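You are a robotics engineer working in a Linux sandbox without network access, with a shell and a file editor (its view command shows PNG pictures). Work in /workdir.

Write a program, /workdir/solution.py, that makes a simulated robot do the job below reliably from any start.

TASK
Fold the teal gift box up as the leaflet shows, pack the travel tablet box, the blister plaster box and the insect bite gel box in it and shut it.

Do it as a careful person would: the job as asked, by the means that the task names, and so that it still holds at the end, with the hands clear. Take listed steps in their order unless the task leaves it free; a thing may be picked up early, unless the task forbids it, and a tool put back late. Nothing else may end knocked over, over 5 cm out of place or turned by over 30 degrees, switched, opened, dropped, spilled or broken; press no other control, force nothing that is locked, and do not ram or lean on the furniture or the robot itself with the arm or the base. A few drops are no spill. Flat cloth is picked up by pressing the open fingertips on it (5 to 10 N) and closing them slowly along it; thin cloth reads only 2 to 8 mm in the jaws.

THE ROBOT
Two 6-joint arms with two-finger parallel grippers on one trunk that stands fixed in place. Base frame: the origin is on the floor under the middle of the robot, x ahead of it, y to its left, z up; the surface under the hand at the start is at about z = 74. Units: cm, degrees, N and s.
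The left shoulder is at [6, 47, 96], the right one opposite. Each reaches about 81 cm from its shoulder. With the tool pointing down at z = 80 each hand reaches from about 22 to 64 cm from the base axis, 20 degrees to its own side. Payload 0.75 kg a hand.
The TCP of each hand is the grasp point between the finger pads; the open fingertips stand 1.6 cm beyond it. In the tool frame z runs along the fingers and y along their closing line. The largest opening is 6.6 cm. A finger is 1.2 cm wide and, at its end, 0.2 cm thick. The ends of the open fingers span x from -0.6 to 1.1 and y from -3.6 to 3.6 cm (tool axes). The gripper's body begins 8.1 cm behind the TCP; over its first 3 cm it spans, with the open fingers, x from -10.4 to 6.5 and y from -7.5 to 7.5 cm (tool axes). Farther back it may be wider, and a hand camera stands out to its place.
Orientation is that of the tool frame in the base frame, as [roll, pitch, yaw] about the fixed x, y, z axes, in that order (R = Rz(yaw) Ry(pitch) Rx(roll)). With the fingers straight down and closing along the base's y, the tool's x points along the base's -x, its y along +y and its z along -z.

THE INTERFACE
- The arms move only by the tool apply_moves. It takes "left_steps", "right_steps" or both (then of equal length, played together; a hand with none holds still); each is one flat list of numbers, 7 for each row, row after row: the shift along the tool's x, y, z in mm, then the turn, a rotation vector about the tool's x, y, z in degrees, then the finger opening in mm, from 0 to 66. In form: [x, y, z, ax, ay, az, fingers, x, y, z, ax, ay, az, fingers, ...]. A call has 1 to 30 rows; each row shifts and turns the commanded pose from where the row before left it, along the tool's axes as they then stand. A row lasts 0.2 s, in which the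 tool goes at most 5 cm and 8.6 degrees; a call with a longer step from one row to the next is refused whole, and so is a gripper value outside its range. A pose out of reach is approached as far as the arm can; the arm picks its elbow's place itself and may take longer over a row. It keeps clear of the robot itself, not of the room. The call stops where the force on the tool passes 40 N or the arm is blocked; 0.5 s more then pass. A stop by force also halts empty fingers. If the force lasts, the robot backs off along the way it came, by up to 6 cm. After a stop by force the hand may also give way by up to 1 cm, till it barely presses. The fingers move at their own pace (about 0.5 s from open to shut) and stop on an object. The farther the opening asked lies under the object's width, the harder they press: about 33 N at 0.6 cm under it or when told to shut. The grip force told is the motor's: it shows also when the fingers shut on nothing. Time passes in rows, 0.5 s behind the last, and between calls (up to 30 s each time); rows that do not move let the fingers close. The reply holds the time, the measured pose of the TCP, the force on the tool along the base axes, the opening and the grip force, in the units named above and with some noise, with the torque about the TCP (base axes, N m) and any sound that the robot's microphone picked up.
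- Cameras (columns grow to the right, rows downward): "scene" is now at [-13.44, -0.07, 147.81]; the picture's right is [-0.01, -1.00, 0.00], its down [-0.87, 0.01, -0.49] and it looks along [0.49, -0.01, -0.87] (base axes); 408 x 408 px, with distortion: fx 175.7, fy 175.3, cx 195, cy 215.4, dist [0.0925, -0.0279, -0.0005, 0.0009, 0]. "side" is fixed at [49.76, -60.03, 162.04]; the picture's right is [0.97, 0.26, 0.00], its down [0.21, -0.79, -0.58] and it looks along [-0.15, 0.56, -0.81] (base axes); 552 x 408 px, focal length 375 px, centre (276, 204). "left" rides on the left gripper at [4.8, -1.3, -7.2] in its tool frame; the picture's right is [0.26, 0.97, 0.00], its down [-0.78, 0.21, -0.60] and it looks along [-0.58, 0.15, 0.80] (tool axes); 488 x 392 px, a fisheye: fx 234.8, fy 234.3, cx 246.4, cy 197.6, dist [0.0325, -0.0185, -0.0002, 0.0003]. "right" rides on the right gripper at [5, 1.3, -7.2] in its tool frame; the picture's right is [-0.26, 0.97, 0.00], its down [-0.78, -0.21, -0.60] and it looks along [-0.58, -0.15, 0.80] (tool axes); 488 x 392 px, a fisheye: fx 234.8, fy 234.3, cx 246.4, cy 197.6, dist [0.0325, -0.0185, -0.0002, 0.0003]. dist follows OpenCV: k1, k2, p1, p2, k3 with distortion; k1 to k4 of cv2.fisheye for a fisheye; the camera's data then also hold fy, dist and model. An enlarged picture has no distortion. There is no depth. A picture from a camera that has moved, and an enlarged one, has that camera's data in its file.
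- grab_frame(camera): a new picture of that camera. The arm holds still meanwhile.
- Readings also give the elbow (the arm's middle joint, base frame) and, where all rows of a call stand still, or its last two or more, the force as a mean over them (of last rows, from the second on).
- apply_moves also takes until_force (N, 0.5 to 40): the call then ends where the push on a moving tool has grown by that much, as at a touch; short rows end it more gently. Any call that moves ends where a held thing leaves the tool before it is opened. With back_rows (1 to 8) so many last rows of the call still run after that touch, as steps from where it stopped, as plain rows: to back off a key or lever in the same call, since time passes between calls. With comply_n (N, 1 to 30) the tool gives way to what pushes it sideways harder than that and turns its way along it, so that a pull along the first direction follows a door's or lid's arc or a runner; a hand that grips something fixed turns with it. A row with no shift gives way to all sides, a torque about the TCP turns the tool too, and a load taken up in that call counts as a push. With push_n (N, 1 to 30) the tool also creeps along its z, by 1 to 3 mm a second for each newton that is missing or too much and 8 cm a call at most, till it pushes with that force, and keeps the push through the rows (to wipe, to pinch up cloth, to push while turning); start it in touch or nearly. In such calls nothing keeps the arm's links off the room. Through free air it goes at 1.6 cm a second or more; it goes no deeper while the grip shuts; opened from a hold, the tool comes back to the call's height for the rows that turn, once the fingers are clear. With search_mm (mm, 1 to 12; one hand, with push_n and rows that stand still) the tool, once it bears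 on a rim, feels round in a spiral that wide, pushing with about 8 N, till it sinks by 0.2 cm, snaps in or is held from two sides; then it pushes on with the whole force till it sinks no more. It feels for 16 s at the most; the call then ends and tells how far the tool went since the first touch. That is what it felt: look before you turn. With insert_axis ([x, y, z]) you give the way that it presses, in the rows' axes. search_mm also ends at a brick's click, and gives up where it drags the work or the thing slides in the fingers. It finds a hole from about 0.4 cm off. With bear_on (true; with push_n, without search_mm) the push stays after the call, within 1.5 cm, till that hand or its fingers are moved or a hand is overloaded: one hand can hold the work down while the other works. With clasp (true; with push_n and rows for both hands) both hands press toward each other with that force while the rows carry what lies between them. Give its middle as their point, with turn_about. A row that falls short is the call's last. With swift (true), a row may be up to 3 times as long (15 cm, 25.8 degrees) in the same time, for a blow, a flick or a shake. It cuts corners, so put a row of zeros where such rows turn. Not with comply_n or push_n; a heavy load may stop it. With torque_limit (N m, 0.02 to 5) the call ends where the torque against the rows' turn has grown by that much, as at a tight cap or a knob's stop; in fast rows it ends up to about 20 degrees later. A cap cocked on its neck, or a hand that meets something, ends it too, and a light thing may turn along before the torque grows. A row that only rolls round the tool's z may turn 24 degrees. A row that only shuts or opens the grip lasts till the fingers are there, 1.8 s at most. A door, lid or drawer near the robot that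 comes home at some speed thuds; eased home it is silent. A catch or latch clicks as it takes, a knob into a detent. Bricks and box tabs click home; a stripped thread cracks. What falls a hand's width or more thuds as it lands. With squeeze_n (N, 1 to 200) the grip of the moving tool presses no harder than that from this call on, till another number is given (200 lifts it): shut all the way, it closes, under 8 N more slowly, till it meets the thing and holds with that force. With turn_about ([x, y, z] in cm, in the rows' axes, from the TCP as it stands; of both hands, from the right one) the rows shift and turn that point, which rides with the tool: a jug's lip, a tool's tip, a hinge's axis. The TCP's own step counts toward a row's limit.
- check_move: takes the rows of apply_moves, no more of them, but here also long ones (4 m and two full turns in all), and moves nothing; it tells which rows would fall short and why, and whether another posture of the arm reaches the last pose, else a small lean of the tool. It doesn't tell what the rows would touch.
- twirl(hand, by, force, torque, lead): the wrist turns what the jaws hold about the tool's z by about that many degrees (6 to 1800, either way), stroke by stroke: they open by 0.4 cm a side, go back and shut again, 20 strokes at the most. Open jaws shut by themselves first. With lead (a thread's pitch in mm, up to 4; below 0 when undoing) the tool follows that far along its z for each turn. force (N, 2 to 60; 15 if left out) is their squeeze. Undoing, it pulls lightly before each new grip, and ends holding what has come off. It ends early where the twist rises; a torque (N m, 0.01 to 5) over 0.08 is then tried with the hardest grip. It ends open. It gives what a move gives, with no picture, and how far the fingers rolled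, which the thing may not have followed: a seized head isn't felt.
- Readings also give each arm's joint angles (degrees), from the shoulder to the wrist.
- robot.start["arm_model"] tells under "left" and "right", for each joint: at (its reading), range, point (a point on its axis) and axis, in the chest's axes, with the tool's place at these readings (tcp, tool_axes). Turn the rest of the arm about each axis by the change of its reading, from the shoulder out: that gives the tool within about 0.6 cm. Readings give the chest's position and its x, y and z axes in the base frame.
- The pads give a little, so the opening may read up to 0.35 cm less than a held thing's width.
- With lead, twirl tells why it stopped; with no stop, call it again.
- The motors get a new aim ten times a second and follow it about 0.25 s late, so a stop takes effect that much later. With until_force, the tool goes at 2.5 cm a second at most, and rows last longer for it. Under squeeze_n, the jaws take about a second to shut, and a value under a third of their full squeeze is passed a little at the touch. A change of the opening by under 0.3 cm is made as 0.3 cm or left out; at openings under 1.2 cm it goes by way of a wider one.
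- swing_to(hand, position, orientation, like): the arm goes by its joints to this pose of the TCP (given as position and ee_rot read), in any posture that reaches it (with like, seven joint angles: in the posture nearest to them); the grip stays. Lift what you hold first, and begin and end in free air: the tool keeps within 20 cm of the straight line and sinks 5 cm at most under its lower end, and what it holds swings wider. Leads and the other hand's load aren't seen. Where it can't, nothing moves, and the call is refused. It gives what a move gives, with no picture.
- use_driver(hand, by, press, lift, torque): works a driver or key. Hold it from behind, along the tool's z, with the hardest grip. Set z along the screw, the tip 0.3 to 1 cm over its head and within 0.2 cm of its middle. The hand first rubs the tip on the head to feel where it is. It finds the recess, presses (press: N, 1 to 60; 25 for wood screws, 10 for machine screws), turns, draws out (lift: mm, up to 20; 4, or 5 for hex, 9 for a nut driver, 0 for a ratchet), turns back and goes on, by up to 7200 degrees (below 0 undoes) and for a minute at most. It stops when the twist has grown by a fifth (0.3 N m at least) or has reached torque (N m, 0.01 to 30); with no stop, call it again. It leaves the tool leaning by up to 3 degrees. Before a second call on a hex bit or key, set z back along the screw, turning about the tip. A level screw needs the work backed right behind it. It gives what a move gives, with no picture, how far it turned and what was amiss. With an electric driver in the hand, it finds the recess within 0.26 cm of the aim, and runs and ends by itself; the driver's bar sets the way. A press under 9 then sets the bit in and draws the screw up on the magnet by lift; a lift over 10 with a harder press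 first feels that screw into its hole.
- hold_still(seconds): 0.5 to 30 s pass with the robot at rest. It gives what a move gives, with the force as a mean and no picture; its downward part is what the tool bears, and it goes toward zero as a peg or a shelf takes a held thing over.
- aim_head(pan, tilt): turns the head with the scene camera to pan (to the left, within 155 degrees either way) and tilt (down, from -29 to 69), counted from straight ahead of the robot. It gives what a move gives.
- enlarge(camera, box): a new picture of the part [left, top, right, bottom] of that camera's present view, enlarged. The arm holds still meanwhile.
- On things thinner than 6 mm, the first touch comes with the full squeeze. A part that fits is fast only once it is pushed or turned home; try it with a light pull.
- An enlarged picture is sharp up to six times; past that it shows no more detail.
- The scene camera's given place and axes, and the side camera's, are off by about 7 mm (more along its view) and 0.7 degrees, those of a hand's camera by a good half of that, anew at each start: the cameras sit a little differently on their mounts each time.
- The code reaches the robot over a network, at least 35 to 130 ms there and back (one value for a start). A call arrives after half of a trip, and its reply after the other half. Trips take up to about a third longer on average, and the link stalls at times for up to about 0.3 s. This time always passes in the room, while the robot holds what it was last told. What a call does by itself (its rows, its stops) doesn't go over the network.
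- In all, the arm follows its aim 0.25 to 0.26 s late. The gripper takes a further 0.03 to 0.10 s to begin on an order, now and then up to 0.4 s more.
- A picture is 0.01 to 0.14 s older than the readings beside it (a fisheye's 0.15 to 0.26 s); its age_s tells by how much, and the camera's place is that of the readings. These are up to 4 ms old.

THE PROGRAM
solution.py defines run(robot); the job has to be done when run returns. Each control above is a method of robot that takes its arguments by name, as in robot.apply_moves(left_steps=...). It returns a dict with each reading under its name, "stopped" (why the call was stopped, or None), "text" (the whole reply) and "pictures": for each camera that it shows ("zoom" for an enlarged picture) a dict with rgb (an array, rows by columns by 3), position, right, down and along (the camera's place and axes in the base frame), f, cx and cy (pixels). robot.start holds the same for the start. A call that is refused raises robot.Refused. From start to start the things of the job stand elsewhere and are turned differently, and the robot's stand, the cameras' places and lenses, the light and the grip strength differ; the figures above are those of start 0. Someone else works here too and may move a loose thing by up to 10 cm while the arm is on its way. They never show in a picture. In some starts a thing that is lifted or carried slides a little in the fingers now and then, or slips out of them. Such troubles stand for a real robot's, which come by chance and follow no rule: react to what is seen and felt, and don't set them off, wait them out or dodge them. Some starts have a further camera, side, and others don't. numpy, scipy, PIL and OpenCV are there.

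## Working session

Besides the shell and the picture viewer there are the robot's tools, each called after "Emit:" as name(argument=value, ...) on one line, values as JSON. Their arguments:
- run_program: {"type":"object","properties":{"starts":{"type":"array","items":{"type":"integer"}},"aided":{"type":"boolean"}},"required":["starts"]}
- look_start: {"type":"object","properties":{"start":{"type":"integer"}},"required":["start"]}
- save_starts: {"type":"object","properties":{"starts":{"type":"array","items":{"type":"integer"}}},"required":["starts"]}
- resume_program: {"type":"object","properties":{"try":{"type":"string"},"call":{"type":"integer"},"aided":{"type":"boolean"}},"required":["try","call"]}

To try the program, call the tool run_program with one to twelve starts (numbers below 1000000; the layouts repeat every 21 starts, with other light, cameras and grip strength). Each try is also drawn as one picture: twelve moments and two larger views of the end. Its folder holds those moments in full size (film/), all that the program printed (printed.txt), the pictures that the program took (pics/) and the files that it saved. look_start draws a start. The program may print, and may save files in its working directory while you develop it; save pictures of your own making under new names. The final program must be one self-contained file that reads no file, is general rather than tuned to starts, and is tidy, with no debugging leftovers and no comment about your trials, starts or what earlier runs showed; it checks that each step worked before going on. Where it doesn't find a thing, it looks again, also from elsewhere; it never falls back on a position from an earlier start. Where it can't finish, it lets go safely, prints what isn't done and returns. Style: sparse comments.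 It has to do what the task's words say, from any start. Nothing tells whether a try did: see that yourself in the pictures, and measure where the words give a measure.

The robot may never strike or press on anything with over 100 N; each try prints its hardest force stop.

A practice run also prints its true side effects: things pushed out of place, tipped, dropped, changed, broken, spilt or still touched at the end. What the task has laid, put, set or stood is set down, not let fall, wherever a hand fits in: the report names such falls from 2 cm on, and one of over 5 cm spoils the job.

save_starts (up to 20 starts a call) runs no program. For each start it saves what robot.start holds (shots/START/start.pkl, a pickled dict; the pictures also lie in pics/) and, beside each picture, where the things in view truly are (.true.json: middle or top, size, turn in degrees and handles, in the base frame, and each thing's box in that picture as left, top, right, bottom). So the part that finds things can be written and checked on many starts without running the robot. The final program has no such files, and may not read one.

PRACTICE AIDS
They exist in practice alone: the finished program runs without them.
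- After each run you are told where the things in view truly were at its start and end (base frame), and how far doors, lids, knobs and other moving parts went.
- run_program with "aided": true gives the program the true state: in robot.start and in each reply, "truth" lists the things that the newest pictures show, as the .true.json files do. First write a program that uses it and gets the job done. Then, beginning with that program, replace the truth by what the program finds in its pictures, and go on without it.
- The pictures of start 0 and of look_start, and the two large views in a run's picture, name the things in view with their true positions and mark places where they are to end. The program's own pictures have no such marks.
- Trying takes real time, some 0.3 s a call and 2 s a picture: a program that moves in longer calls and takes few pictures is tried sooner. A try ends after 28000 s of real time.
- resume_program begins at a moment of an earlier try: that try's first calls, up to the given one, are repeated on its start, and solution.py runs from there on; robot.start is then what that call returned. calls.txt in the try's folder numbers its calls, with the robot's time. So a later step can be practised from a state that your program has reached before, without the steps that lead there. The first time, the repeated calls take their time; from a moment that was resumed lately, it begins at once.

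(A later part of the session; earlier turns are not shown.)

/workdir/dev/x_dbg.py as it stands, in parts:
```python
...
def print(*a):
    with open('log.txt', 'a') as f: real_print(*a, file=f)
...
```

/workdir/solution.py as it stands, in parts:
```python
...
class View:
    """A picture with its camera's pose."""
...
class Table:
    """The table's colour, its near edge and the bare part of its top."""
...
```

```bash
cd /workdir && sed -n 520,1010p solution.py
```

```text
            p, R = p + x[:3], rot(x[3:]) @ R
    if np.median(np.abs(r)) > 0.7:
        return None
    return p, R, info


def camera_in_tool(view, reading):
    return reading[1].T @ (view.p - reading[0]), reading[1].T @ view.R


def fingertip_rays(view, reading, width):
    """Camera-frame rays to the outer corner of each fingertip, with that corner's place in the tool frame."""
    p, R = reading
    found = []
    for side in (-1, 1):
        corner = vec(1.03, side * (width / 2 + 0.12), 1.6)
        x, y = np.meshgrid(np.arange(-1.5, 2.8, 0.02), corner[1] + np.arange(-1.5, 1.5, 0.02))
        grey = view.sample(view.rgb.max(2), np.stack([x, y, np.full_like(x, 1.6)], -1) @ R.T + p)
        dark, bright = np.percentile(grey, 8), np.percentile(grey[:, -40:], 5)
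        if bright < 1.8 * dark:
            continue
        _, labels, stats, _ = cv2.connectedComponentsWithStats((grey < (dark + bright) / 2).astype(np.uint8))
        finger = labels == 1 + stats[1:, 4].argmax()
        end = finger & (x > x[finger].max() - 0.05)
        seen = vec(x[finger].max(), y[end].mean(), 1.6)
        if np.linalg.norm(seen - corner) < 1.3:
            found.append((unit(view.R.T @ (R @ seen + p - view.p)), corner))
    return found


ARM_SPREAD = vec(1, 1, 1, 3, 2, 3, 0.4, 0.4, 0.4, 0.3, 0.3, 0.15, 0.15, 0.1, 0.4, 0.4, 0.4, 0.4, 0.4, 0.4)


def calibrate(shots, tips, centre):
    """Fits both arms' errors to camera poses found from the blank; returns the shift and turn that its place needs."""
    floor = np.diag(vec(0.08, 0.08, 0.08, 0.3, 0.3, 0.3) ** 2)
    weights = {arm: [np.linalg.cholesky(np.linalg.inv(4 * np.linalg.inv(info + 1e-3 * np.eye(6)) + floor)).T
                     for *_, info in found] for arm, found in shots.items()}
    spread = np.r_[ARM_SPREAD, ARM_SPREAD, 1.2, 1.2, 0.8]

    def residuals(errors):
        shift, turn, out = vec(*errors[40:42], 0), rot(Z * errors[42]), [errors / spread]
        for arm, x in zip(shots, (errors[:20], errors[20:40])):
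            chain, mount = Chain(arm.shoulder, x[:14]), rot(x[17:])
            for weight, (q, (cp, cR), p, R, _) in zip(weights[arm], shots[arm]):
                tp, tR = chain.pose(q)
                out.append(weight @ np.r_[tp + tR @ (cp + x[14:17]) - centre - shift - turn @ (p - centre),
                                          rotvec(tR @ mount @ cR @ (turn @ R).T)])
            out += [(unit(corner - cp - x[14:17]) - mount @ cR @ ray) / 0.004 for ray, corner, (cp, cR) in tips[arm]]
        return np.concatenate(out)

    errors = least_squares(residuals, np.zeros(43), loss='soft_l1', f_scale=2, x_scale=spread, max_nfev=25).x
    for arm, x in zip(shots, (errors[:20], errors[20:40])):
        arm.true, arm.mount = Chain(arm.shoulder, x[:14]), x[14:]
        arm.aim = arm.pose()
    return vec(*errors[40:42], 0), errors[42]


# ---------------------------------------------------------------- finding things on the table

def grid(xs, ys, z=TABLE):
    x, y = np.meshgrid(xs, ys, indexing='ij')
    return np.stack([x, y, np.full_like(x, z)], -1)


def is_teal(rgb):
    total = rgb.sum(-1) + 1
    return ((rgb[..., 1] - rgb[..., 0]) / total > 0.08) & (total > 90)


def largest(mask):
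    count, labels, stats, _ = cv2.connectedComponentsWithStats(mask.astype(np.uint8))
    return labels == 1 + stats[1:, 4].argmax() if count > 1 else mask


class Table:
    """The table's colour, its near edge and the bare part of its top."""
    STEP = 0.5

    def __init__(self, view):
        self.xs, self.ys = np.arange(15, 85, self.STEP), np.arange(-80, 80, self.STEP)
        points = grid(self.xs, self.ys)
        top = view.sample(view.rgb, points)
        middle = (np.abs(points[..., 0] - 48) < 11) & (np.abs(points[..., 1]) < 45)
        self.colour = np.median(top[middle & ~is_teal(top) & (top.sum(-1) > 0.6 * np.percentile(top[middle].sum(-1), 80))], 0)
        ratio = np.log((top + 3) / (self.colour + 3))
        shade = ratio.mean(-1)
        bare = (np.abs(ratio - shade[..., None]).max(-1) < 0.07) & (shade > -0.22)
        covered = cv2.dilate(is_teal(top).astype(np.uint8), np.ones((3, 3))) & (np.abs(points[..., 1]) < 45)
        self.top = largest(cv2.morphologyEx(bare | covered, cv2.MORPH_OPEN, np.ones((5, 5))))
        columns = self.top[:, np.abs(self.ys) < 40]
        self.edge = float(np.median(self.xs[columns.argmax(0)][columns.any(0)]))
        rows = self.top[(self.xs > self.edge + 3) & (self.xs < self.edge + 15)]
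        self.ends = np.median(self.ys[rows.argmax(1)]), np.median(self.ys[::-1][rows[:, ::-1].argmax(1)])

    def bears(self, point, margin):
        return (point[0] > self.edge + margin) & (point[1] > self.ends[0] + margin) & (point[1] < self.ends[1] - margin)


# ---------------------------------------------------------------- fitting the box to a picture

class Mesh:
    """The blank's faces and short pieces of its cut edges."""

    def __init__(self):
        corners, owner, self.faces, cuts, normals, self.cut_owner = [], [], [], [], [], []
        for i, (_, _, outline, uncut) in enumerate(PANELS.values()):
            line = np.array([(u, v, 0) for u, v in outline], float)
            for z in (-CARD / 2, CARD / 2):
                self.faces.append(slice(len(corners), len(corners) + len(line)))
                corners += list(line + Z * z)
                owner += [i] * len(line)
            for k, (a, b) in enumerate(zip(line, line[1:])):
                out = unit(np.cross(b - a, Z))
                stops = np.linspace(a, b, int(np.linalg.norm(b - a) / 1.6) + 2)
                for p, q in zip(stops, stops[1:]) if k not in uncut else ():
                    cuts.append([p - Z * CARD / 2, q - Z * CARD / 2, q + Z * CARD / 2, p + Z * CARD / 2])
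                    normals.append(out * np.sign(out @ (a - line.mean(0))))
                    self.cut_owner.append(i)
        self.first_cut, self.normals = len(corners), np.array(normals)
        self.points = np.vstack([corners, np.reshape(cuts, (-1, 3))])
        self.owner = np.r_[owner, np.repeat(self.cut_owner, 4)]
        self.bounds = np.array([(np.min(p[2], 0), np.max(p[2], 0)) for p in PANELS.values()])

    def place(self, box):
        R, p = (np.array(a) for a in zip(*box.frames().values()))
        return np.einsum('nij,nj->ni', R[self.owner], self.points) + p[self.owner], R, p

    def visible(self, box, eye):
        """Which pieces of cut edge face the eye with no panel in between."""
        points, R, p = self.place(box)
        middles = points[self.first_cut:].reshape(-1, 4, 3).mean(1)
        facing = (np.einsum('nij,nj->ni', R[self.cut_owner], self.normals) * (eye - middles)).sum(1) > 0
        start = np.einsum('pji,pnj->pni', R, middles - p[:, None])
        way = np.einsum('pji,nj->pni', R, unit(eye - middles))
        gap = -start[..., 2] / (way[..., 2] + 1e-9)
        hit = (start + gap[..., None] * way)[..., :2]
        inside = ((hit > self.bounds[:, None, 0]) & (hit < self.bounds[:, None, 1])).all(-1)
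        return facing & ~(inside & (gap > 0.05)).any(0)


MESH = Mesh()
FAR = 'side', -1
SCANS = ([[{('side', s): a} for a in range(0, 115, 7)] for s in (-1, 1)]
         + [[{'front': a, 'top': b * share, 'inner': b * (1 - share)} for a in range(0, 91, 15)
             for b in range(0, 181, 20) for share in (0.1, 0.45)]]
         + [[{'back': a} for a in range(0, 61, 5)]]
         + [[{'back': a, 'lid': b} for a in range(0, 91, 10) for b in range(0, 91, 10)]]
         + [[{('ear', s, e): a} for a in range(-60, 61, 10)] for s in (-1, 1) for e in (-1, 1)]
         + [[{'flap': a} for a in range(-10, 121, 10)]])
RESTS = [{'back': 30, 'lid': 0}, {'back': 52, 'lid': 25}, {'back': 55, 'lid': 45}, {'back': 88, 'lid': 90}]


def tealness(rgb):
    return (rgb[..., 1] - rgb[..., 0]) / (rgb.sum(-1) + 30)


class Silhouette:
    """Compares the teal in a picture with a drawing of the box; what the dark arms cover is left out."""

    def __init__(self, view, table):
        self.view = view
        teal = np.clip((tealness(view.rgb) - tealness(table.colour)) / 0.12, 0, 1)
        dark = ((view.rgb.max(2) < 0.47 * table.colour.max()) & (teal < 0.5)).astype(np.uint8)
        dark = cv2.dilate(cv2.morphologyEx(dark, cv2.MORPH_OPEN, np.ones((4, 4))), np.ones((5, 5)))
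        self.clear = 1 - dark.astype(np.float32)
        self.teal = teal.astype(np.float32)
        self.bare = chroma(view.rgb, table.colour)[1] < 0.08

    def draw(self, box, visible=None):
        if visible is None:
            visible = MESH.visible(box, self.view.p)
        uv = np.int32((self.view.project(MESH.place(box)[0]).clip(-2000, 2000) * 2 + 0.5) * 16)
        height, width = self.teal.shape
        image = np.zeros((2 * height, 2 * width), np.uint8)
        for face in MESH.faces:
            cv2.fillPoly(image, [uv[face]], 255, shift=4)
        cv2.fillPoly(image, uv[MESH.first_cut:].reshape(-1, 4, 2)[visible], 40, shift=4)
        return cv2.resize(image, (width, height), interpolation=cv2.INTER_AREA).astype(np.float32) / 255

    def miss(self, box, blur, visible=None):
        error = (self.draw(box, visible) - self.teal) * self.clear
        shrink = max(1, int(blur))
        error = cv2.resize(error, None, fx=1 / shrink, fy=1 / shrink, interpolation=cv2.INTER_AREA)
        return cv2.GaussianBlur(error, (0, 0), blur / shrink).ravel() * shrink

    def cost(self, box, prior, blur=1.0):
        return float(np.sum(self.miss(box, blur) ** 2) + np.sum(self.strain(box, prior) ** 2))

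    def strain(self, box, prior):
        return np.array([0.5 * np.sqrt(abs(box.angles[h] - prior.angles[h]) + 1) for h in HINGES])

    def refine(self, box, prior, free, blurs):
        """Gauss-Newton over the pose and the free creases."""
        def made(x):
            return Box(x[:2], x[2], box.angles | dict(zip(free, x[3:])))

        x, x0 = (vec(*b.c[:2], b.yaw, *[b.angles[h] for h in free]) for b in (box, prior))
        for blur in blurs:
            steps = vec(0.1, 0.1, 0.3, *[1.5] * len(free)) * max(1, blur / 1.5)
            visible = MESH.visible(made(x), self.view.p)
            miss = self.miss(made(x), blur, visible)
            J = np.array([(self.miss(made(x + s), blur, visible) - miss) / s.sum() for s in np.diag(steps)])
            weight = np.r_[0, 0, 0, 0.125 / (np.abs(x - x0)[3:] + 1)]
            H, g = J @ J.T + np.diag(weight), J @ miss + weight * (x - x0)
            move = -np.linalg.solve(H + np.diag(0.02 * np.diag(H) + 0.02 / steps ** 2), g)
            x = min((x + k * move for k in (0, 0.5, 1, 2, 4)), key=lambda y: self.cost(made(y), prior, blur))
        return made(x)

    def fit(self, prior, free):
        """Scans the free creases from the base outward and refines everything together, by turns."""
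        box = prior
        for blurs in ((8, 5, 3, 3), (3, 2, 2, 1, 1)):
            for scan in SCANS:
                if set(scan[0]) <= set(free):
                    box = min([box] + [box.bent(angles) for angles in scan
                                       if FAR not in angles or (angles[FAR] > 42) == (prior.angles[FAR] > 42)],
                              key=lambda b: self.cost(b, prior, 2))
            box = self.refine(box, prior, free, blurs)
        return box

    def fault(self, box):
        """How much teal the drawing misses and how much bare table it covers, as a share of the teal that it covers."""
        drawn = self.draw(box) > 0.5
        near = cv2.dilate(drawn.astype(np.uint8), np.ones((25, 25))) > 0
        wrong = ((self.teal > 0.9) & near & ~drawn) | (self.bare & drawn)
        wrong = cv2.morphologyEx((wrong * self.clear).astype(np.uint8), cv2.MORPH_OPEN, np.ones((3, 3)))
        return (wrong.sum() + 1) / ((self.teal * self.clear)[drawn].sum() + 1)

    def search(self, box, yaws, free=()):
        """Where on the table, and in which of its resting shapes, the box covers the teal best."""
        xs, ys, near = np.arange(-15, 110, 0.5), np.arange(-95, 95, 0.5), np.arange(-38, 38, 0.5)
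        points = grid(xs, ys)
        evidence = self.view.sample((2 * self.teal - 1) * self.clear, points) * (points[..., 0] < 80)
        found = []
        for form in [box] + [box.bent(angles) for angles in RESTS if set(angles) <= set(free)]:
            for yaw in yaws:
                shape = self.view.sample(self.draw(form.placed(box.c, yaw)), grid(box.c[0] + near, box.c[1] + near))
                _, score, _, (j, i) = cv2.minMaxLoc(cv2.matchTemplate(evidence, shape, cv2.TM_CCORR))
                found.append((score, form.placed((xs[i] + 38, ys[j] + 38), yaw)))
        return max(found, key=lambda pair: pair[0])[1]


def chroma(rgb, table):
    """Hue, saturation and brightness against the table's colour."""
    ratio = np.log((rgb + 8) / (table + 8))
    a, b = ratio[..., 0] - ratio[..., 1], ratio[..., 2] - ratio[..., 1]
    return atan2(b, a), np.hypot(a, b), ratio.max(-1)


def fit_carton(view, carton, around, reach, table, colour=None):
    """Sets the carton to where its outline covers its own colour and no bare table or card; tells if it is there."""
    step, top = 0.1 if reach < 30 else 0.3, TABLE + carton.size[2]
    points = grid(*(c + np.arange(-reach, reach, step) for c in around[:2]), top)
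    rgb = view.sample(view.rgb, points)
    lit = (rgb.max(-1) > 0.5 * np.percentile(rgb.max(-1), 90)) & ~is_teal(rgb)
    if not lit.any():
        return False
    hue, saturation, light = chroma(rgb, np.median(rgb[lit], 0) if colour is None else colour)
    size, area = int(0.9 / step), carton.size[0] * carton.size[1] / step ** 2
    # Overexposed pixels take their hue from the print and the shaded faces beside them.
    burnt = rgb.max(-1) > 246
    weight = saturation * (lit & ~burnt) * np.clip(-light, 0, 0.3) + 1e-4 * saturation * burnt
    hue = np.where(burnt, atan2(*(cv2.blur(weight * f(hue), (3 * size, 3 * size)) for f in (sin, cos))), hue)
    own = (np.abs(wrap(hue - carton.hue)) < 24) & (saturation > 0.11) & (saturation < 1.5) & (light > -0.55)
    own &= table.bears(np.moveaxis(points, -1, 0), 0.5) & (points[..., 0] < 78) & ~is_teal(rgb)
    strength = cv2.blur(saturation * own * (light > -0.15), (3 * size, 3 * size))
    own &= saturation > 0.55 * strength.max()
    other = ~own & (light > -0.55) & ((saturation < 0.1) | (hue < 0) | ((hue > 155) & (saturation > 0.5)))
    labels = cv2.connectedComponents(cv2.morphologyEx(own.astype(np.uint8), cv2.MORPH_CLOSE, np.ones((size, size))))[1]
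    blob = (labels == labels.flat[(strength * own).argmax()]) & (labels > 0)
    face = cv2.morphologyEx((blob & own & (light > -0.2)).astype(np.uint8), cv2.MORPH_OPEN, np.ones((size // 3,) * 2))
    if strength.max() < 0.1 or not 0.25 * area < blob.sum() < 3 * area or not face.any():
        return False
    evidence = (own & blob).astype(np.float32) - other
    (y, x), sides, turn = cv2.minAreaRect(cv2.findNonZero(face))

    def place(p):
        carton.c, carton.axis = vec(p[0], p[1], TABLE), rot(Z * p[2]) @ X

    def cost(p):
        place(p)
        corners = carton.corners()[:, :2]
        feet = view.p[:2] + (corners - view.p[:2]) * (view.p[2] - top) / (view.p[2] - TABLE)
        outline = np.int32((np.vstack([corners, feet]) - points[0, 0, :2])[:, ::-1] / step * 16)
        mask = cv2.fillConvexPoly(np.zeros(own.shape, np.uint8), cv2.convexHull(outline), 1, shift=4)
        return -evidence[mask > 0].sum()

    start = vec(*(points[0, 0, :2] + step * vec(x, y)), 90 * (sides[0] > sides[1]) - turn)
    place(minimize(cost, start, method='Nelder-Mead', options=dict(
        initial_simplex=start + np.vstack([0 * Z, np.diag([0.7, 0.7, 8])]), xatol=0.03, fatol=1, maxfev=150)).x)
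    return True


# ---------------------------------------------------------------- looking

SURVEY = [(0, 10, 16, 0, 15, 0), (-6, 8, 10, 15, 0, -60), (2, 6, 9, 0, 35, -100), (2, 2, 10, 20, 40, -40),
          (-4, 0, 9, 10, 25, 50), (0, 8, 12, -5, 10, 90)]


def within_reach(arm, pose, margin):
    for _ in range(40):
        if arm.reaches(pose, margin):
            break
        pose = pose.moved(0.5 * unit((arm.shoulder - pose.tip) * [1, 1, 0]))
    return pose


class Eyes:
    """Finds the things and keeps track of them."""

    def scene(self, points=None, margin=0):
        """A picture from the head, enlarged round those points, with the camera's mounting error taken out."""
        if points is None:
            view = self.whole = View(self.rig.look('scene'))
        else:
            uv = self.whole.project(np.vstack([points + margin * d for d in (X, -X, Y, -Y)]))
            size = min(self.whole.rgb.shape[:2])
            half = np.clip(np.ptp(uv, axis=0).max() / 2, size / 12, size / 2)
            middle = np.clip((uv.min(0) + uv.max(0)) / 2, half, np.array(self.whole.rgb.shape[1::-1]) - half)
            view = View(self.rig.enlarge('scene', np.r_[middle - half, middle + half]))
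        view.p, view.R = view.p + self.head_shift, self.head_turn @ view.R
        return view

    def wrist(self, arm):
        view = View(self.rig.look(arm.name))
        (cp, cR), (p, R) = camera_in_tool(view, arm.reading), arm.true.pose(arm.q)
        view.p, view.R = p + R @ (cp + arm.mount[:3]), R @ rot(arm.mount[3:]) @ cR
        return view

    def box_view(self):
        return self.scene(np.vstack([MESH.place(self.box)[0], self.box.at(0, -12, 0), self.box.at(0, 27, 9)]), 4)

    def look_over(self):
        """To the head the far side has the same outline upright as flat, so a hand first looks from above."""
        self.hover(self.back, self.side_crease(-1, 3, 15).pose((0, 12), 0, 6.6, 0), 12)
        view = self.wrist(self.back)
        points = grid(np.linspace(-11, -12.2, 6), np.linspace(-1.5, 4, 20), CARD)
        rgb = view.sample(view.rgb, points @ self.box.A.T + self.box.c)
        teal = is_teal(rgb)
        self.box = self.box.bent({FAR: 10 if teal.sum() > 0.5 * (teal | (rgb.max(-1) > 70)).sum() else 85})
        self.park(self.back)
        self.look()

    def look_inside(self):
        """Measures from above the room between the packed cartons and beside them, where the lid's wings go."""
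        self.look()
        self.hover(self.front, gripping(self.box.at(0, 1, 0), self.box.dir(0, -1, 0), 5, 0), 12)
        view = self.wrist(self.front)
        self.park(self.front)
        across, red = np.arange(-8, 8, 0.1), view.rgb[..., 0]
        points = grid(across, np.linspace(-5, 5.5, 24), 2.05) @ self.box.A.T + self.box.c
        tops = view.sample(red, points) > 0.55 * np.percentile(red, 90)
        edges = np.r_[-8.1, across[tops.mean(1) > 0.1], 8.1]
        widths, middles = np.diff(edges), (edges[1:] + edges[:-1]) / 2
        widest = np.argmax(widths - np.abs(middles))
        self.gap, self.gap_width = middles[widest], widths[widest]
        self.crowded = [side for side, width in ((-1, widths[0]), (1, widths[-1])) if width < 0.75]

    def still_there(self, carton):
        """Whether a carton covers the place in the box where it was set down."""
        view = self.scene(carton.corners(), 9)
        spots = grid(*[np.linspace(-0.3, 0.3, 12)] * 2, 1.15) * carton.size
        points = carton.c + spots @ np.array([carton.axis, np.cross(Z, carton.axis), Z])
        return np.mean(view.sample(view.rgb[..., 0], points) > 0.6 * self.table.colour[0]) > 0.72

    def look(self):
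        """Finds the box anew, with the angles of the creases that are free to move."""
        for attempt in range(5):
            picture = Silhouette(self.box_view(), self.table)
            box = picture.fit(self.box, self.free)
            if picture.fault(box) > 0.005:
                other = picture.search(self.box, self.box.yaw + np.arange(-15, 16, 5), self.free)
                box = min(box, picture.fit(other, self.free), key=lambda b: picture.cost(b, self.box))
            if picture.fault(box) < 0.04 * (attempt + 1):
                moved, self.box = np.linalg.norm(box.c - self.box.c), box
                if moved < 4:
                    return
                continue
            if attempt:
                self.holder = None
                self.park(*self.rig.arms.values(), shift=vec(-3, 0, 3) * (attempt - 1))
            turns = np.arange(-180, 180, 5) if self.box.angles['front'] < 80 else np.arange(-40, 41, 5)
            self.box = Silhouette(self.scene(), self.table).search(self.box, self.box.yaw + turns, self.free)
        raise Failed('finding the gift box')

    def confirm(self, limit=0.35):
        old = self.box
        self.look()
        if np.linalg.norm(old.c - self.box.c) > limit or abs(wrap(old.yaw - self.box.yaw)) > 4 * limit:
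            raise Stopped('the box has moved')

    def overviews(self):
        """Pictures of the table from one place after another."""
        yield self.scene(), self.table.colour
        if 'side' in self.rig.cameras:
            yield View(self.rig.look('side')), None
        for arm in self.rig.arms.values():
            for x, y in ((38, 38), (48, 28), (40, 10)):
                pose = Pose(vec(x, y * np.sign(arm.shoulder[1]), TABLE + 24), arm.park.R, 6.6)
                self.rig.travel((arm, within_reach(arm, pose, 3)))
                yield self.wrist(arm), None
            self.park(arm)

    def find(self, carton):
        def close_up():
            return fit_carton(self.scene(carton.corners(), 9), carton, carton.c, 16, self.table, self.table.colour)

        if carton.c is not None and close_up():
            return
        for view, colour in self.overviews():
            if fit_carton(view, carton, vec(50, 0), 80, self.table, colour):
                self.park(*self.rig.arms.values())
                close_up()
                return
        raise Failed('finding the ' + carton.name)

    def confirm_carton(self, arm, carton, limit=2):
        """Finds a carton with the hand that hovers over it; returns how far it lies from where it was thought to."""
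        old = carton.c
        if not fit_carton(self.wrist(arm), carton, old, 12, self.table) or np.linalg.norm(old - carton.c) > limit:
            raise Stopped('the %s has moved' % carton.name)
        return np.linalg.norm(old - carton.c)

    def survey(self, arm):
        """Pictures of the blank from that hand, each with the camera pose that it shows."""
        side, shots, tips = np.sign(arm.shoulder[1]), [], []
        for dx, dy, height, tilt_x, tilt_y, turn in SURVEY:
            down = vec(np.tan(np.radians(tilt_x)), -side * np.tan(np.radians(tilt_y)), -1)
            pose = Pose(self.box.at(0, 4, height) + [dx, side * (dy + 3), 0], tool_frame(down, rot(Z * turn * side) @ -X), 6.6)
            self.rig.travel((arm, within_reach(arm, pose, 3)))
            view = View(self.rig.look(arm.name))
            camera = camera_in_tool(view, arm.reading)
            tips += [(*ray, camera) for ray in fingertip_rays(view, arm.reading, arm.width)]
            found = fit_flat(view, self.box, 45, (1.5, 3))
            if found:
                shots.append((arm.q, camera, *found))
        self.park(arm)
        return shots, tips

    def setup(self):
        """Finds the table and the blank, and measures the errors of the arms and the head against the blank."""
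        rig = self.rig
        self.table = Table(View(rig.last['pictures']['scene']))
        for arm, end in zip(rig.arms.values(), self.table.ends[::-1]):
            y = np.sign(arm.shoulder[1]) * np.clip(abs(end) - 8, 33, 43)
            arm.park = Pose(vec(36, y, TABLE + 22), tool_frame(-Z, -X), 6.6)
            rig.swing(arm, arm.park)
        self.table = Table(self.scene())
        self.box = Silhouette(self.whole, self.table).search(Box((45, 0), 0), range(0, 360, 5))
        self.look()
        shots, tips = {}, {}
        for arm in rig.arms.values():
            def survey():
                shots[arm], tips[arm] = [], []
                found = self.survey(arm)
                self.confirm()
                shots[arm], tips[arm] = found

            self.until(lambda: len(shots.get(arm, ())) >= 4, survey, 'measuring the %s arm' % arm.name, look=lambda: None)
        view = self.box_view()
        seen = Silhouette(view, self.table).fit(self.box, [])
        shift, turn = calibrate(shots, tips, seen.c)
        self.box = seen.placed(seen.c + shift, seen.yaw + turn)
        found = fit_flat(view, self.box, 30, (0.7, 0.6))
        if not found:
            raise Failed('measuring the head camera')
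        self.head_shift, self.head_turn = found[0] - view.p, found[1] @ view.R.T
        self.table = Table(self.scene())
        self.front, self.back = list(rig.arms.values())[::self.box.flip]
        self.look()


# ---------------------------------------------------------------- moves on the card

class Crease:
    """Tool poses in the plane across a crease: points are (outward, up), a positive tilt leans over the box."""

    def __init__(self, box, origin, out, along, lean, camera):
        self.origin, self.out, self.along = box.at(*origin, 0), box.dir(*out, 0), box.dir(*along, 0)
        self.lean, self.camera = lean, camera

    def pose(self, point, tilt, width, finger, force=(0, 0)):
        """Puts the outer fingertip (1), the inner one (-1) or their middle (0) at that point."""
        across = self.out * cos(tilt) + Z * sin(tilt)
        down = self.out * sin(tilt) - Z * cos(tilt)
        R = tool_frame(down * cos(self.lean) - self.along * sin(self.lean), self.along * self.camera)
        tip = (self.origin + self.out * point[0] + Z * point[1] - finger * across * (width / 2 + 0.07)
               - down * 0.49 * abs(sin(self.lean)))
        return Pose(tip, R, width, self.out * force[0] + Z * force[1])
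```

```bash
cd /workdir && cat dev/e_job.py dev/f_run.py; cat b.sh dev/release.py dev/ed.py lg.sh
```

```text
# ---------------------------------------------------------------- the job

SIDES = [('side', s) for s in (-1, 1)]
EARS = [('ear', s, e) for e in (1, -1) for s in (-1, 1)]


def beyond(outline, points):
    return min(-cv2.pointPolygonTest(outline, p[:2].tolist(), True) for p in points)


class Job(Folder, Packer, Eyes, Debug):
    def __init__(self, robot):
        self.rig = Rig(robot)
        self.cartons = [Carton('travel tablet box', (8.5, 4.0, 1.8), -93),
                        Carton('blister plaster box', (9.0, 4.2, 1.7), -46),
                        Carton('insect bite gel box', (10.0, 3.0, 2.0), 131)]
        self.head_shift, self.head_turn = np.zeros(3), np.eye(3)
        self.holder = self.carrying = None
        self.pressed = self.flush = False
        self.gap = self.gap_width = 0
        self.free, self.crowded, self.attempt = [], [], 0

    def until(self, done, step, what, tries=5, look=None):
        """Repeats a step until a fresh look shows that it has worked."""
        for self.attempt in range(tries):
            if done():
                return
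            try:
                step()
                self.park(*self.idle())
            except Failed as trouble:
                self.note('STOP %s' % trouble)
                print('Trouble in %s: %s' % (what, trouble))
                if not self.back_off():
                    raise Failed('getting the hands clear')
            (look or self.look)()
        if not done():
            raise Failed(what)

    def idle(self):
        return [a for a in self.rig.arms.values() if a is not self.holder]

    def back_off(self):
        """After a broken-off move: sets down what is carried, lets go and takes the free hands away."""
        if self.holder and not self.holder.aim.force.any():
            self.holder = None
        for attempt in range(4):
            try:
                if self.carrying and not attempt:
                    self.hover(*self.carrying, 8)
                    self.set_down(*self.carrying)
                self.carrying = None
                for arm in self.idle():
                    if arm.aim is not arm.park:
                        arm.aim = arm.pose().moved(width=min(arm.width + 1.2, 6.6))
                        self.rig.go(arm, arm.aim, arm.aim, arm.aim.moved(-1.5 * attempt * arm.aim.R[:, 2]), squeeze_n=200)
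                self.park(*self.idle())
                return True
            except Failed as trouble:
                print('Trouble in backing off: %s' % trouble)
        return False

    def station(self, y):
        x = np.clip(self.table.edge + 8.9, 42, 44.5)
        return vec(x, self.box.flip * (y + np.sign(y) * 0.45 * (x - 42)), TABLE)

    def askew(self):
        return wrap(90 + 90 * self.box.flip - self.box.yaw)

    def secure(self, arm, v, lean, y):
        """Has that hand hold the base down, at the place on the table where the next folds are made."""
        if self.holder is not arm:
            self.release()
            self.hold(arm, v, lean)
            self.holder = arm
        if np.linalg.norm(self.box.c - self.station(y)) > 2:
            self.slide(arm, self.station(y))
            self.look()
        if arm is self.back:
            self.square(self.front, -11, self.angle('front'))
        else:
            self.square(self.back, 19, self.angle('back'))
        self.rig.bear_down(arm, 20)
        self.note('held', arm)

    def square(self, arm, v, raised=0):
        if abs(self.askew()) > 5 and raised < 12:
            self.swivel(arm, v, self.askew())
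            self.look()

    def release(self):
        if self.holder:
            self.holder = None
            self.park(*self.idle())
            self.look()

    def zone(self):
        """The part of the table that the blank and the hands sweep."""
        box = self.box
        goals = [box.placed(self.station(y), 90 + 90 * box.flip) for y in (-7, 3)]
        points = [b.at(u, v, 0) for b, m in zip([box] + goals, (0, 0.5, 4.5))
                  for u in (-13.5 - m / 2, 13.5 + m / 2) for v in (-18 - m, 31 + m)]
        return cv2.convexHull(np.float32(points)[:, :2].copy())

    def free_spot(self, arm, carton, lean):
        others, zone = [c.c for c in self.cartons if c is not carton], self.zone()
        spots = sorted((vec(x, y, TABLE) for x in range(30, 66, 2) for y in range(-60, 61, 2)),
                       key=lambda p: np.linalg.norm(p - carton.c))
        for spot in spots:
            if (self.table.bears(spot, 7) and beyond(zone, carton.corners(spot, X)) > 2
                    and all(np.linalg.norm(spot - p) > 11.5 for p in others) and graspable(arm, spot, -X, lean)
                    and all(graspable(arm, spot + d, -X, LEAN) for d in (2 * X, -3 * X))):
                return spot
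        raise Failed('there is no free place for the %s' % carton.name)

    def set_aside(self, carton):
        arm = self.nearer_arm(carton)
        grasp = self.grasp(arm, carton, (LEAN, 12, 2, 32))
        if not grasp:
            return self.draw_in(arm, carton)
        spot = self.free_spot(arm, carton, grasp[1])
        self.pick(arm, carton, *grasp)
        self.put(arm, carton, spot, -X, grasp[1], 4.5)

    def make_room(self):
        def out_of_way(carton):
            return beyond(self.zone(), carton.corners()) > 0.5 and self.grasp(self.nearer_arm(carton), carton, [LEAN])

        for carton in self.cartons:
            self.find(carton)
        for carton in self.cartons:
            self.until(lambda: out_of_way(carton), lambda: self.set_aside(carton), 'moving the %s aside' % carton.name,
                       8, lambda: self.find(carton))

    def centre_blank(self):
        goal = self.box.placed(self.station(-7), 90 + 90 * self.box.flip)
        self.until(lambda: np.linalg.norm(self.box.c - goal.c) < 1.5 and abs(self.askew()) < 3,
                   lambda: self.drag(goal), 'centring the blank', 8)

    def angle(self, *hinge):
        return self.box.angles[hinge if len(hinge) > 1 else hinge[0]]

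    def fold_sides(self):
        def fold(side):
            self.secure(self.front, -1.8, 42, -7)
            if self.angle('side', side) < 18:
                lifted = self.prise(self.back, self.side_crease(side, -0.5, 30), 4.8, *((30, 0.15) if side < 0 else (42, 0)))
                if lifted < 25:
                    return
                self.box = self.box.bent({('side', side): 0.55 * (lifted - 14)})
                self.park(self.back)
                self.look()
            self.push_side(self.back, side, max(self.angle('side', side), 7))

        for side in (-1, 1):
            self.free = [('side', side), ('ear', side, -1), ('ear', side, 1)]
            self.until(lambda: self.angle('side', side) > 82, lambda: fold(side), 'folding a side up', 8,
                       self.look_over if side < 0 else self.look)

    def fold_ears(self):
        def fold(side, end):
            if end > 0:
                self.secure(self.front, -1.8, 42, -7)
            else:
                self.secure(self.back, 4, 42, 3)
            self.sweep_ear(self.back if end > 0 else self.front, side, end)

        for i, ear in enumerate(EARS):
            self.free = SIDES + EARS[i:]
            self.until(lambda: self.angle(ear) > 82, lambda: fold(*ear[1:]), 'folding an ear in')

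    def fold_front(self):
        def fold():
            arm = self.front
            self.secure(self.back, 4, 42, 3)
            if stands() and not self.pressed:
                self.press_ridge(arm)
                self.pressed = True
                return
            self.pressed = False
            rest = sum(map(self.angle, ROLLED))
            if rest < 10 and self.prise(arm, self.front_crease(-13.15), 4.5, 50, 0, rest) < 42:
                return
            if stands():
                self.straddle_front(arm)
            else:
                for side in (-1, 1):
                    if self.angle('side', side) < 83:
                        self.nudge(arm, side)
                self.roll_front(arm)
            self.seat_front(arm)

        def stands():
            return self.angle('front') > 80

        self.free = SIDES + list(ROLLED)
        self.until(lambda: stands() and self.pressed and ('click' in self.rig.heard or self.attempt > 6), fold,
                   'rolling the front wall into its slots', 10)
        self.box = self.box.bent(ROLLED | dict.fromkeys(SIDES + EARS, 89.5))

    def fold_back(self):
        def fold():
            self.secure(self.front, 1, 28, 3)
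            if self.angle('flap') < 12 and self.angle('back') < 4:
                self.prise(self.back, self.back_crease(26.77), 3.9, 50, -0.05, self.angle('flap'))
            else:
                self.swing_back(self.back)

        self.free = ['back', 'flap']
        self.until(lambda: self.angle('back') > 22, fold, 'folding the back wall up', 8)

    def fold_lid(self):
        def bend(hinge, angle, move, *side):
            def step():
                self.secure(self.front, 1, 28, 3)
                if self.angle('back') < 21:
                    self.swing_back(self.back)
                else:
                    move(self.back, *side)

            self.until(lambda: self.angle(hinge) > angle, step, 'bending the wings and the flap of the lid', 7)

        for side in (-1, 1):
            bend(('wing', side), 50, self.twist_wing, side)
            bend(('wing', side), 90, self.crimp_wing, side)
        bend('flap', 36, self.twist_flap)
        self.release()

    def inside(self, carton):
        corners = (carton.corners() - self.box.at(0, 0.3, 0)) @ self.box.A
        return np.all(np.abs(corners[:, :2]) < vec(8, 7) + 0.5 * max(self.attempt - 3, 0))

    def pack(self):
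        def pack(carton, u):
            arm = self.nearer_arm(carton)
            grasp = self.grasp(arm, carton, [LEAN])
            if not grasp:
                return self.set_aside(carton)
            axis = self.box.dir(0, 1 if arm is self.back else -1, 0)
            self.pick(arm, carton, *grasp)
            self.put(arm, carton, self.box.at(u, 0.3, CARD), axis, LEAN, 17.5 if arm is self.back else 8)
            self.clear(arm, height=17)

        def look(carton):
            self.look()
            if not (self.inside(carton) and self.still_there(carton)):
                self.note('not there')
                self.find(carton)
            self.cartons_seen(carton)

        def stow(carton, u):
            self.find(carton)
            self.until(lambda: self.inside(carton), lambda: pack(carton, u), 'packing the ' + carton.name, 8,
                       lambda: look(carton))

        near, far, middle = self.cartons
        stow(near, 3.3)
        stow(far, -3.3)
        self.look_inside()
        self.until(lambda: self.gap_width > 4.1, lambda: self.spread(self.front), 'making room in the box',
                   look=self.look_inside)
        stow(middle, self.gap)
        self.look_inside()
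        self.until(lambda: not self.crowded or self.attempt > 2, lambda: self.draw_off(self.front, self.crowded[0]),
                   'making room for the wings', look=self.look_inside)

    def shut(self):
        def lower():
            self.lean_on_front(self.front, -6.9, -44)
            self.lower_lid()
            self.tuck_flap()
            self.flush = False

        def tucked():
            return self.angle('back') + self.angle('lid') > 170

        self.free = ['back', 'lid', 'flap']
        self.until(lambda: tucked() and self.flush, lambda: self.press_rim() if tucked() else lower(), 'shutting the lid', 6)
def run(robot):
    job = Job(robot)
    stages = [('finding the blank', job.setup), ('clearing the work place', job.make_room),
              ('centring the blank', job.centre_blank), ('folding the sides', job.fold_sides),
              ('folding the ears', job.fold_ears), ('folding the front wall', job.fold_front),
              ('folding the back wall', job.fold_back), ('bending the wings and the flap', job.fold_lid),
              ('packing the cartons', job.pack), ('shutting the lid', job.shut)]
    for i, (_, stage) in enumerate(stages):
        try:
            stage()
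        except Exception as trouble:
            print('Gave up at: %s. Not done: %s.' % (trouble, ', '.join(name for name, _ in stages[i:])))
            job.holder = None
            job.back_off()
            return
    print('The gift box is folded, packed and shut.')
cd /workdir; python3 dev/build.py a_base b_arm c_box c_see c_find c_fit c_eyes x_dbg x_eyes d_fold d_pack e_job e2; python3 -c 'import solution'
import re
parts='a_base b_arm c_box c_see c_find c_fit c_eyes d_fold d_pack e_job f_run'.split()
s='\n\n'.join(open(f'/workdir/dev/{p}.py').read() for p in parts)
s=re.sub(r'^ *(self\.(note|seen|calibrated|cartons_seen|inside_seen)|travelled)\(.*\n','',s,flags=re.M)
s=s.replace(', Debug)',')')
open('/workdir/release.py','w').write(s)
def sub(p, a, b, n=1):
    p='/workdir/dev/'+p+'.py'; s=open(p).read()
    assert s.count(a)>=1, ('missing', a[:70])
    assert n==0 or s.count(a)==n, ('count', s.count(a), a[:70])
    open(p,'w').write(s.replace(a,b))
def between(p, a, b, new):
    p='/workdir/dev/'+p+'.py'; s=open(p).read()
    i=s.index(a); j=s.index(b,i) if b else len(s)
    open(p,'w').write(s[:i]+new+s[j:])
def main(body):
    open('/workdir/dev/e2.py','w').write('def run(robot):\n'+''.join('    '+l+'\n' for l in body.strip().split('\n')))
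#!/bin/sh
# lg.sh run from [to]
sed -n "/== $2/,/== ${3:-XXXX}/p" /workdir/runs/$1/log.txt | sed -e 's/ box\[-\?0.[01] -\?0.[01] -\?0.[0-3]\]//' -e 's/stopped in row/row/' -e 's/the force on the tool passed.*/40N/' | grep -v '^ *[~^]\|^CHECK\|^Trace\|^look[0-9]* *$\|^    ' | cut -c1-170
```

View /workdir/runs/096_start4218/pics/043_zoom.png

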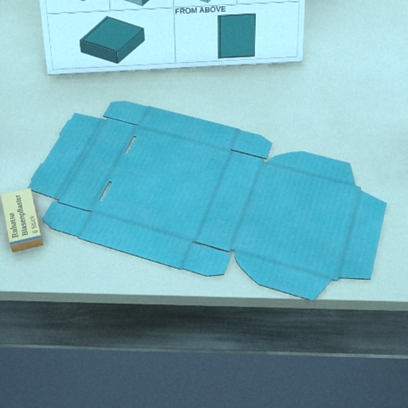

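```bash
cd /workdir && cat > /tmp/cast.py <<'E'
import numpy as np, glob, json, sys
from PIL import Image
sys.path.insert(0,'/workdir')
import release_095 as S
def load(f):
    d=json.load(open(f[:-4]+'.json')); d['rgb']=np.array(Image.open(f).convert('RGB')); return d
im=np.array(Image.open('runs/096_start4218/pics/043_zoom.png').convert('RGB')).astype(float)
print('table',np.median(im[90:130,300:400].reshape(-1,3),0),'teal',np.median(im[160:200,140:200].reshape(-1,3),0))
print(json.load(open('runs/096_start4218/pics/003_scene.json')))
seen=set(); out=[]
for f in sorted(glob.glob('runs/*/pics/000_scene.png')+glob.glob('shots/*/pics/000_scene.png')):
    n=f.split('/')[1].split('start')[-1]
    if n in seen: continue
    seen.add(n)
    try:
        t=S.Table(S.View(load(f)))
        out.append((t.colour[0]/t.colour[1],t.colour[2]/t.colour[1],n,t.colour))
    except Exception as e: print(f,e)
out.sort(key=lambda o:o[0])
print(len(out))
for o in out[:8]+out[-8:]: print(np.round(o[:2],3),o[2],o[3])
a=np.log([o[:2] for o in out]); print(np.exp(a.mean(0)),a.std(0),np.corrcoef(a.T)[0,1])
b=np.log([o[3][1] for o in out]); print(np.exp(b.mean()), b.std(), np.exp(b.min()), np.exp(b.max()))
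E
python3 /tmp/cast.py; ls shots | wc -l; grep -n "is_teal\|tealness\|rgb\[" solution.py
```

```text
table [183. 228. 232.] teal [ 72. 185. 211.]
{'position': [-12.89, 0.28, 149.05], 'right': [0.0358, -0.9994, 0.0], 'down': [-0.8066, -0.0289, -0.5904], 'along': [0.59, 0.0211, -0.8071], 'f': 178.9, 'cx': 195.0, 'cy': 215.4, 'fy': 178.4, 'dist': [0.0925, -0.0279, -0.0005, 0.0009, 0], 'model': 'radial', 'age_s': 0.077}
135
[0.806 1.01 ] 4218 [176.38672 218.73633 220.90625]
[1.013 0.883] 2102 [190.52051 188.      166.     ]
[1.026 0.886] 1010 [183.03125 178.40625 158.125  ]
[1.028 0.905] 4216 [249.87305 243.03125 220.     ]
[1.029 0.912] 1043 [210.52441 204.50684 186.47461]
[1.034 0.886] 1056 [188.91748 182.63867 161.8794 ]
[1.037 0.914] 1039 [217.88867 210.125   191.96484]
[1.037 0.884] 9 [183.5625  177.      156.54102]
[1.141 0.802] 2101 [166.64062 146.10449 117.23047]
[1.142 0.829] 4219 [213.38281 186.78125 154.75781]
[1.143 0.795] 14 [221.53125 193.83887 154.07617]
[1.147 0.837] 25 [252.21484 219.85156 184.09766]
[1.152 0.83 ] 1025 [201.7207  175.16602 145.41992]
[1.164 0.818] 2124 [208.875   179.39648 146.75781]
[1.182 0.778] 1055 [211.90625 179.25    139.47656]
[1.204 0.777] 4221 [204.68164 170.      132.0127 ]
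[1.0793762  0.85881823] [0.04003701 0.03958882] -0.734836713851072
189.12962 0.088385954 146.10449 243.03131
85
490:    teal = cv2.GaussianBlur((rgb[..., 1] - rgb[..., 0]) / 255, (0, 0), 0.7)
491:    inner = (((rgb[..., 1] - rgb[..., 0]) / total > 0.08) & (total > 100)).astype(np.float32)
492:    outer = ((rgb[..., 0] >= rgb[..., 1] * 0.93) & (total > 270)).astype(np.float32)
585:def is_teal(rgb):
587:    return ((rgb[..., 1] - rgb[..., 0]) / total > 0.08) & (total > 90)
604:        self.colour = np.median(top[middle & ~is_teal(top) & (top.sum(-1) > 0.6 * np.percentile(top[middle].sum(-1), 80))], 0)
608:        covered = cv2.dilate(is_teal(top).astype(np.uint8), np.ones((3, 3))) & (np.abs(points[..., 1]) < 45)
673:def tealness(rgb):
674:    return (rgb[..., 1] - rgb[..., 0]) / (rgb.sum(-1) + 30)
682:        teal = np.clip((tealness(view.rgb) - tealness(table.colour)) / 0.12, 0, 1)
775:    lit = (rgb.max(-1) > 0.5 * np.percentile(rgb.max(-1), 90)) & ~is_teal(rgb)
778:    hue, saturation, light = chroma(rgb, np.median(rgb[lit], 0) if colour is None else colour)
785:    own &= table.bears(np.moveaxis(points, -1, 0), 0.5) & (points[..., 0] < 78) & ~is_teal(rgb)
859:        teal = is_teal(rgb)
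870:        across, red = np.arange(-8, 8, 0.1), view.rgb[..., 0]
884:        return np.mean(view.sample(view.rgb[..., 0], points) > 0.6 * self.table.colour[0]) > 0.72
```

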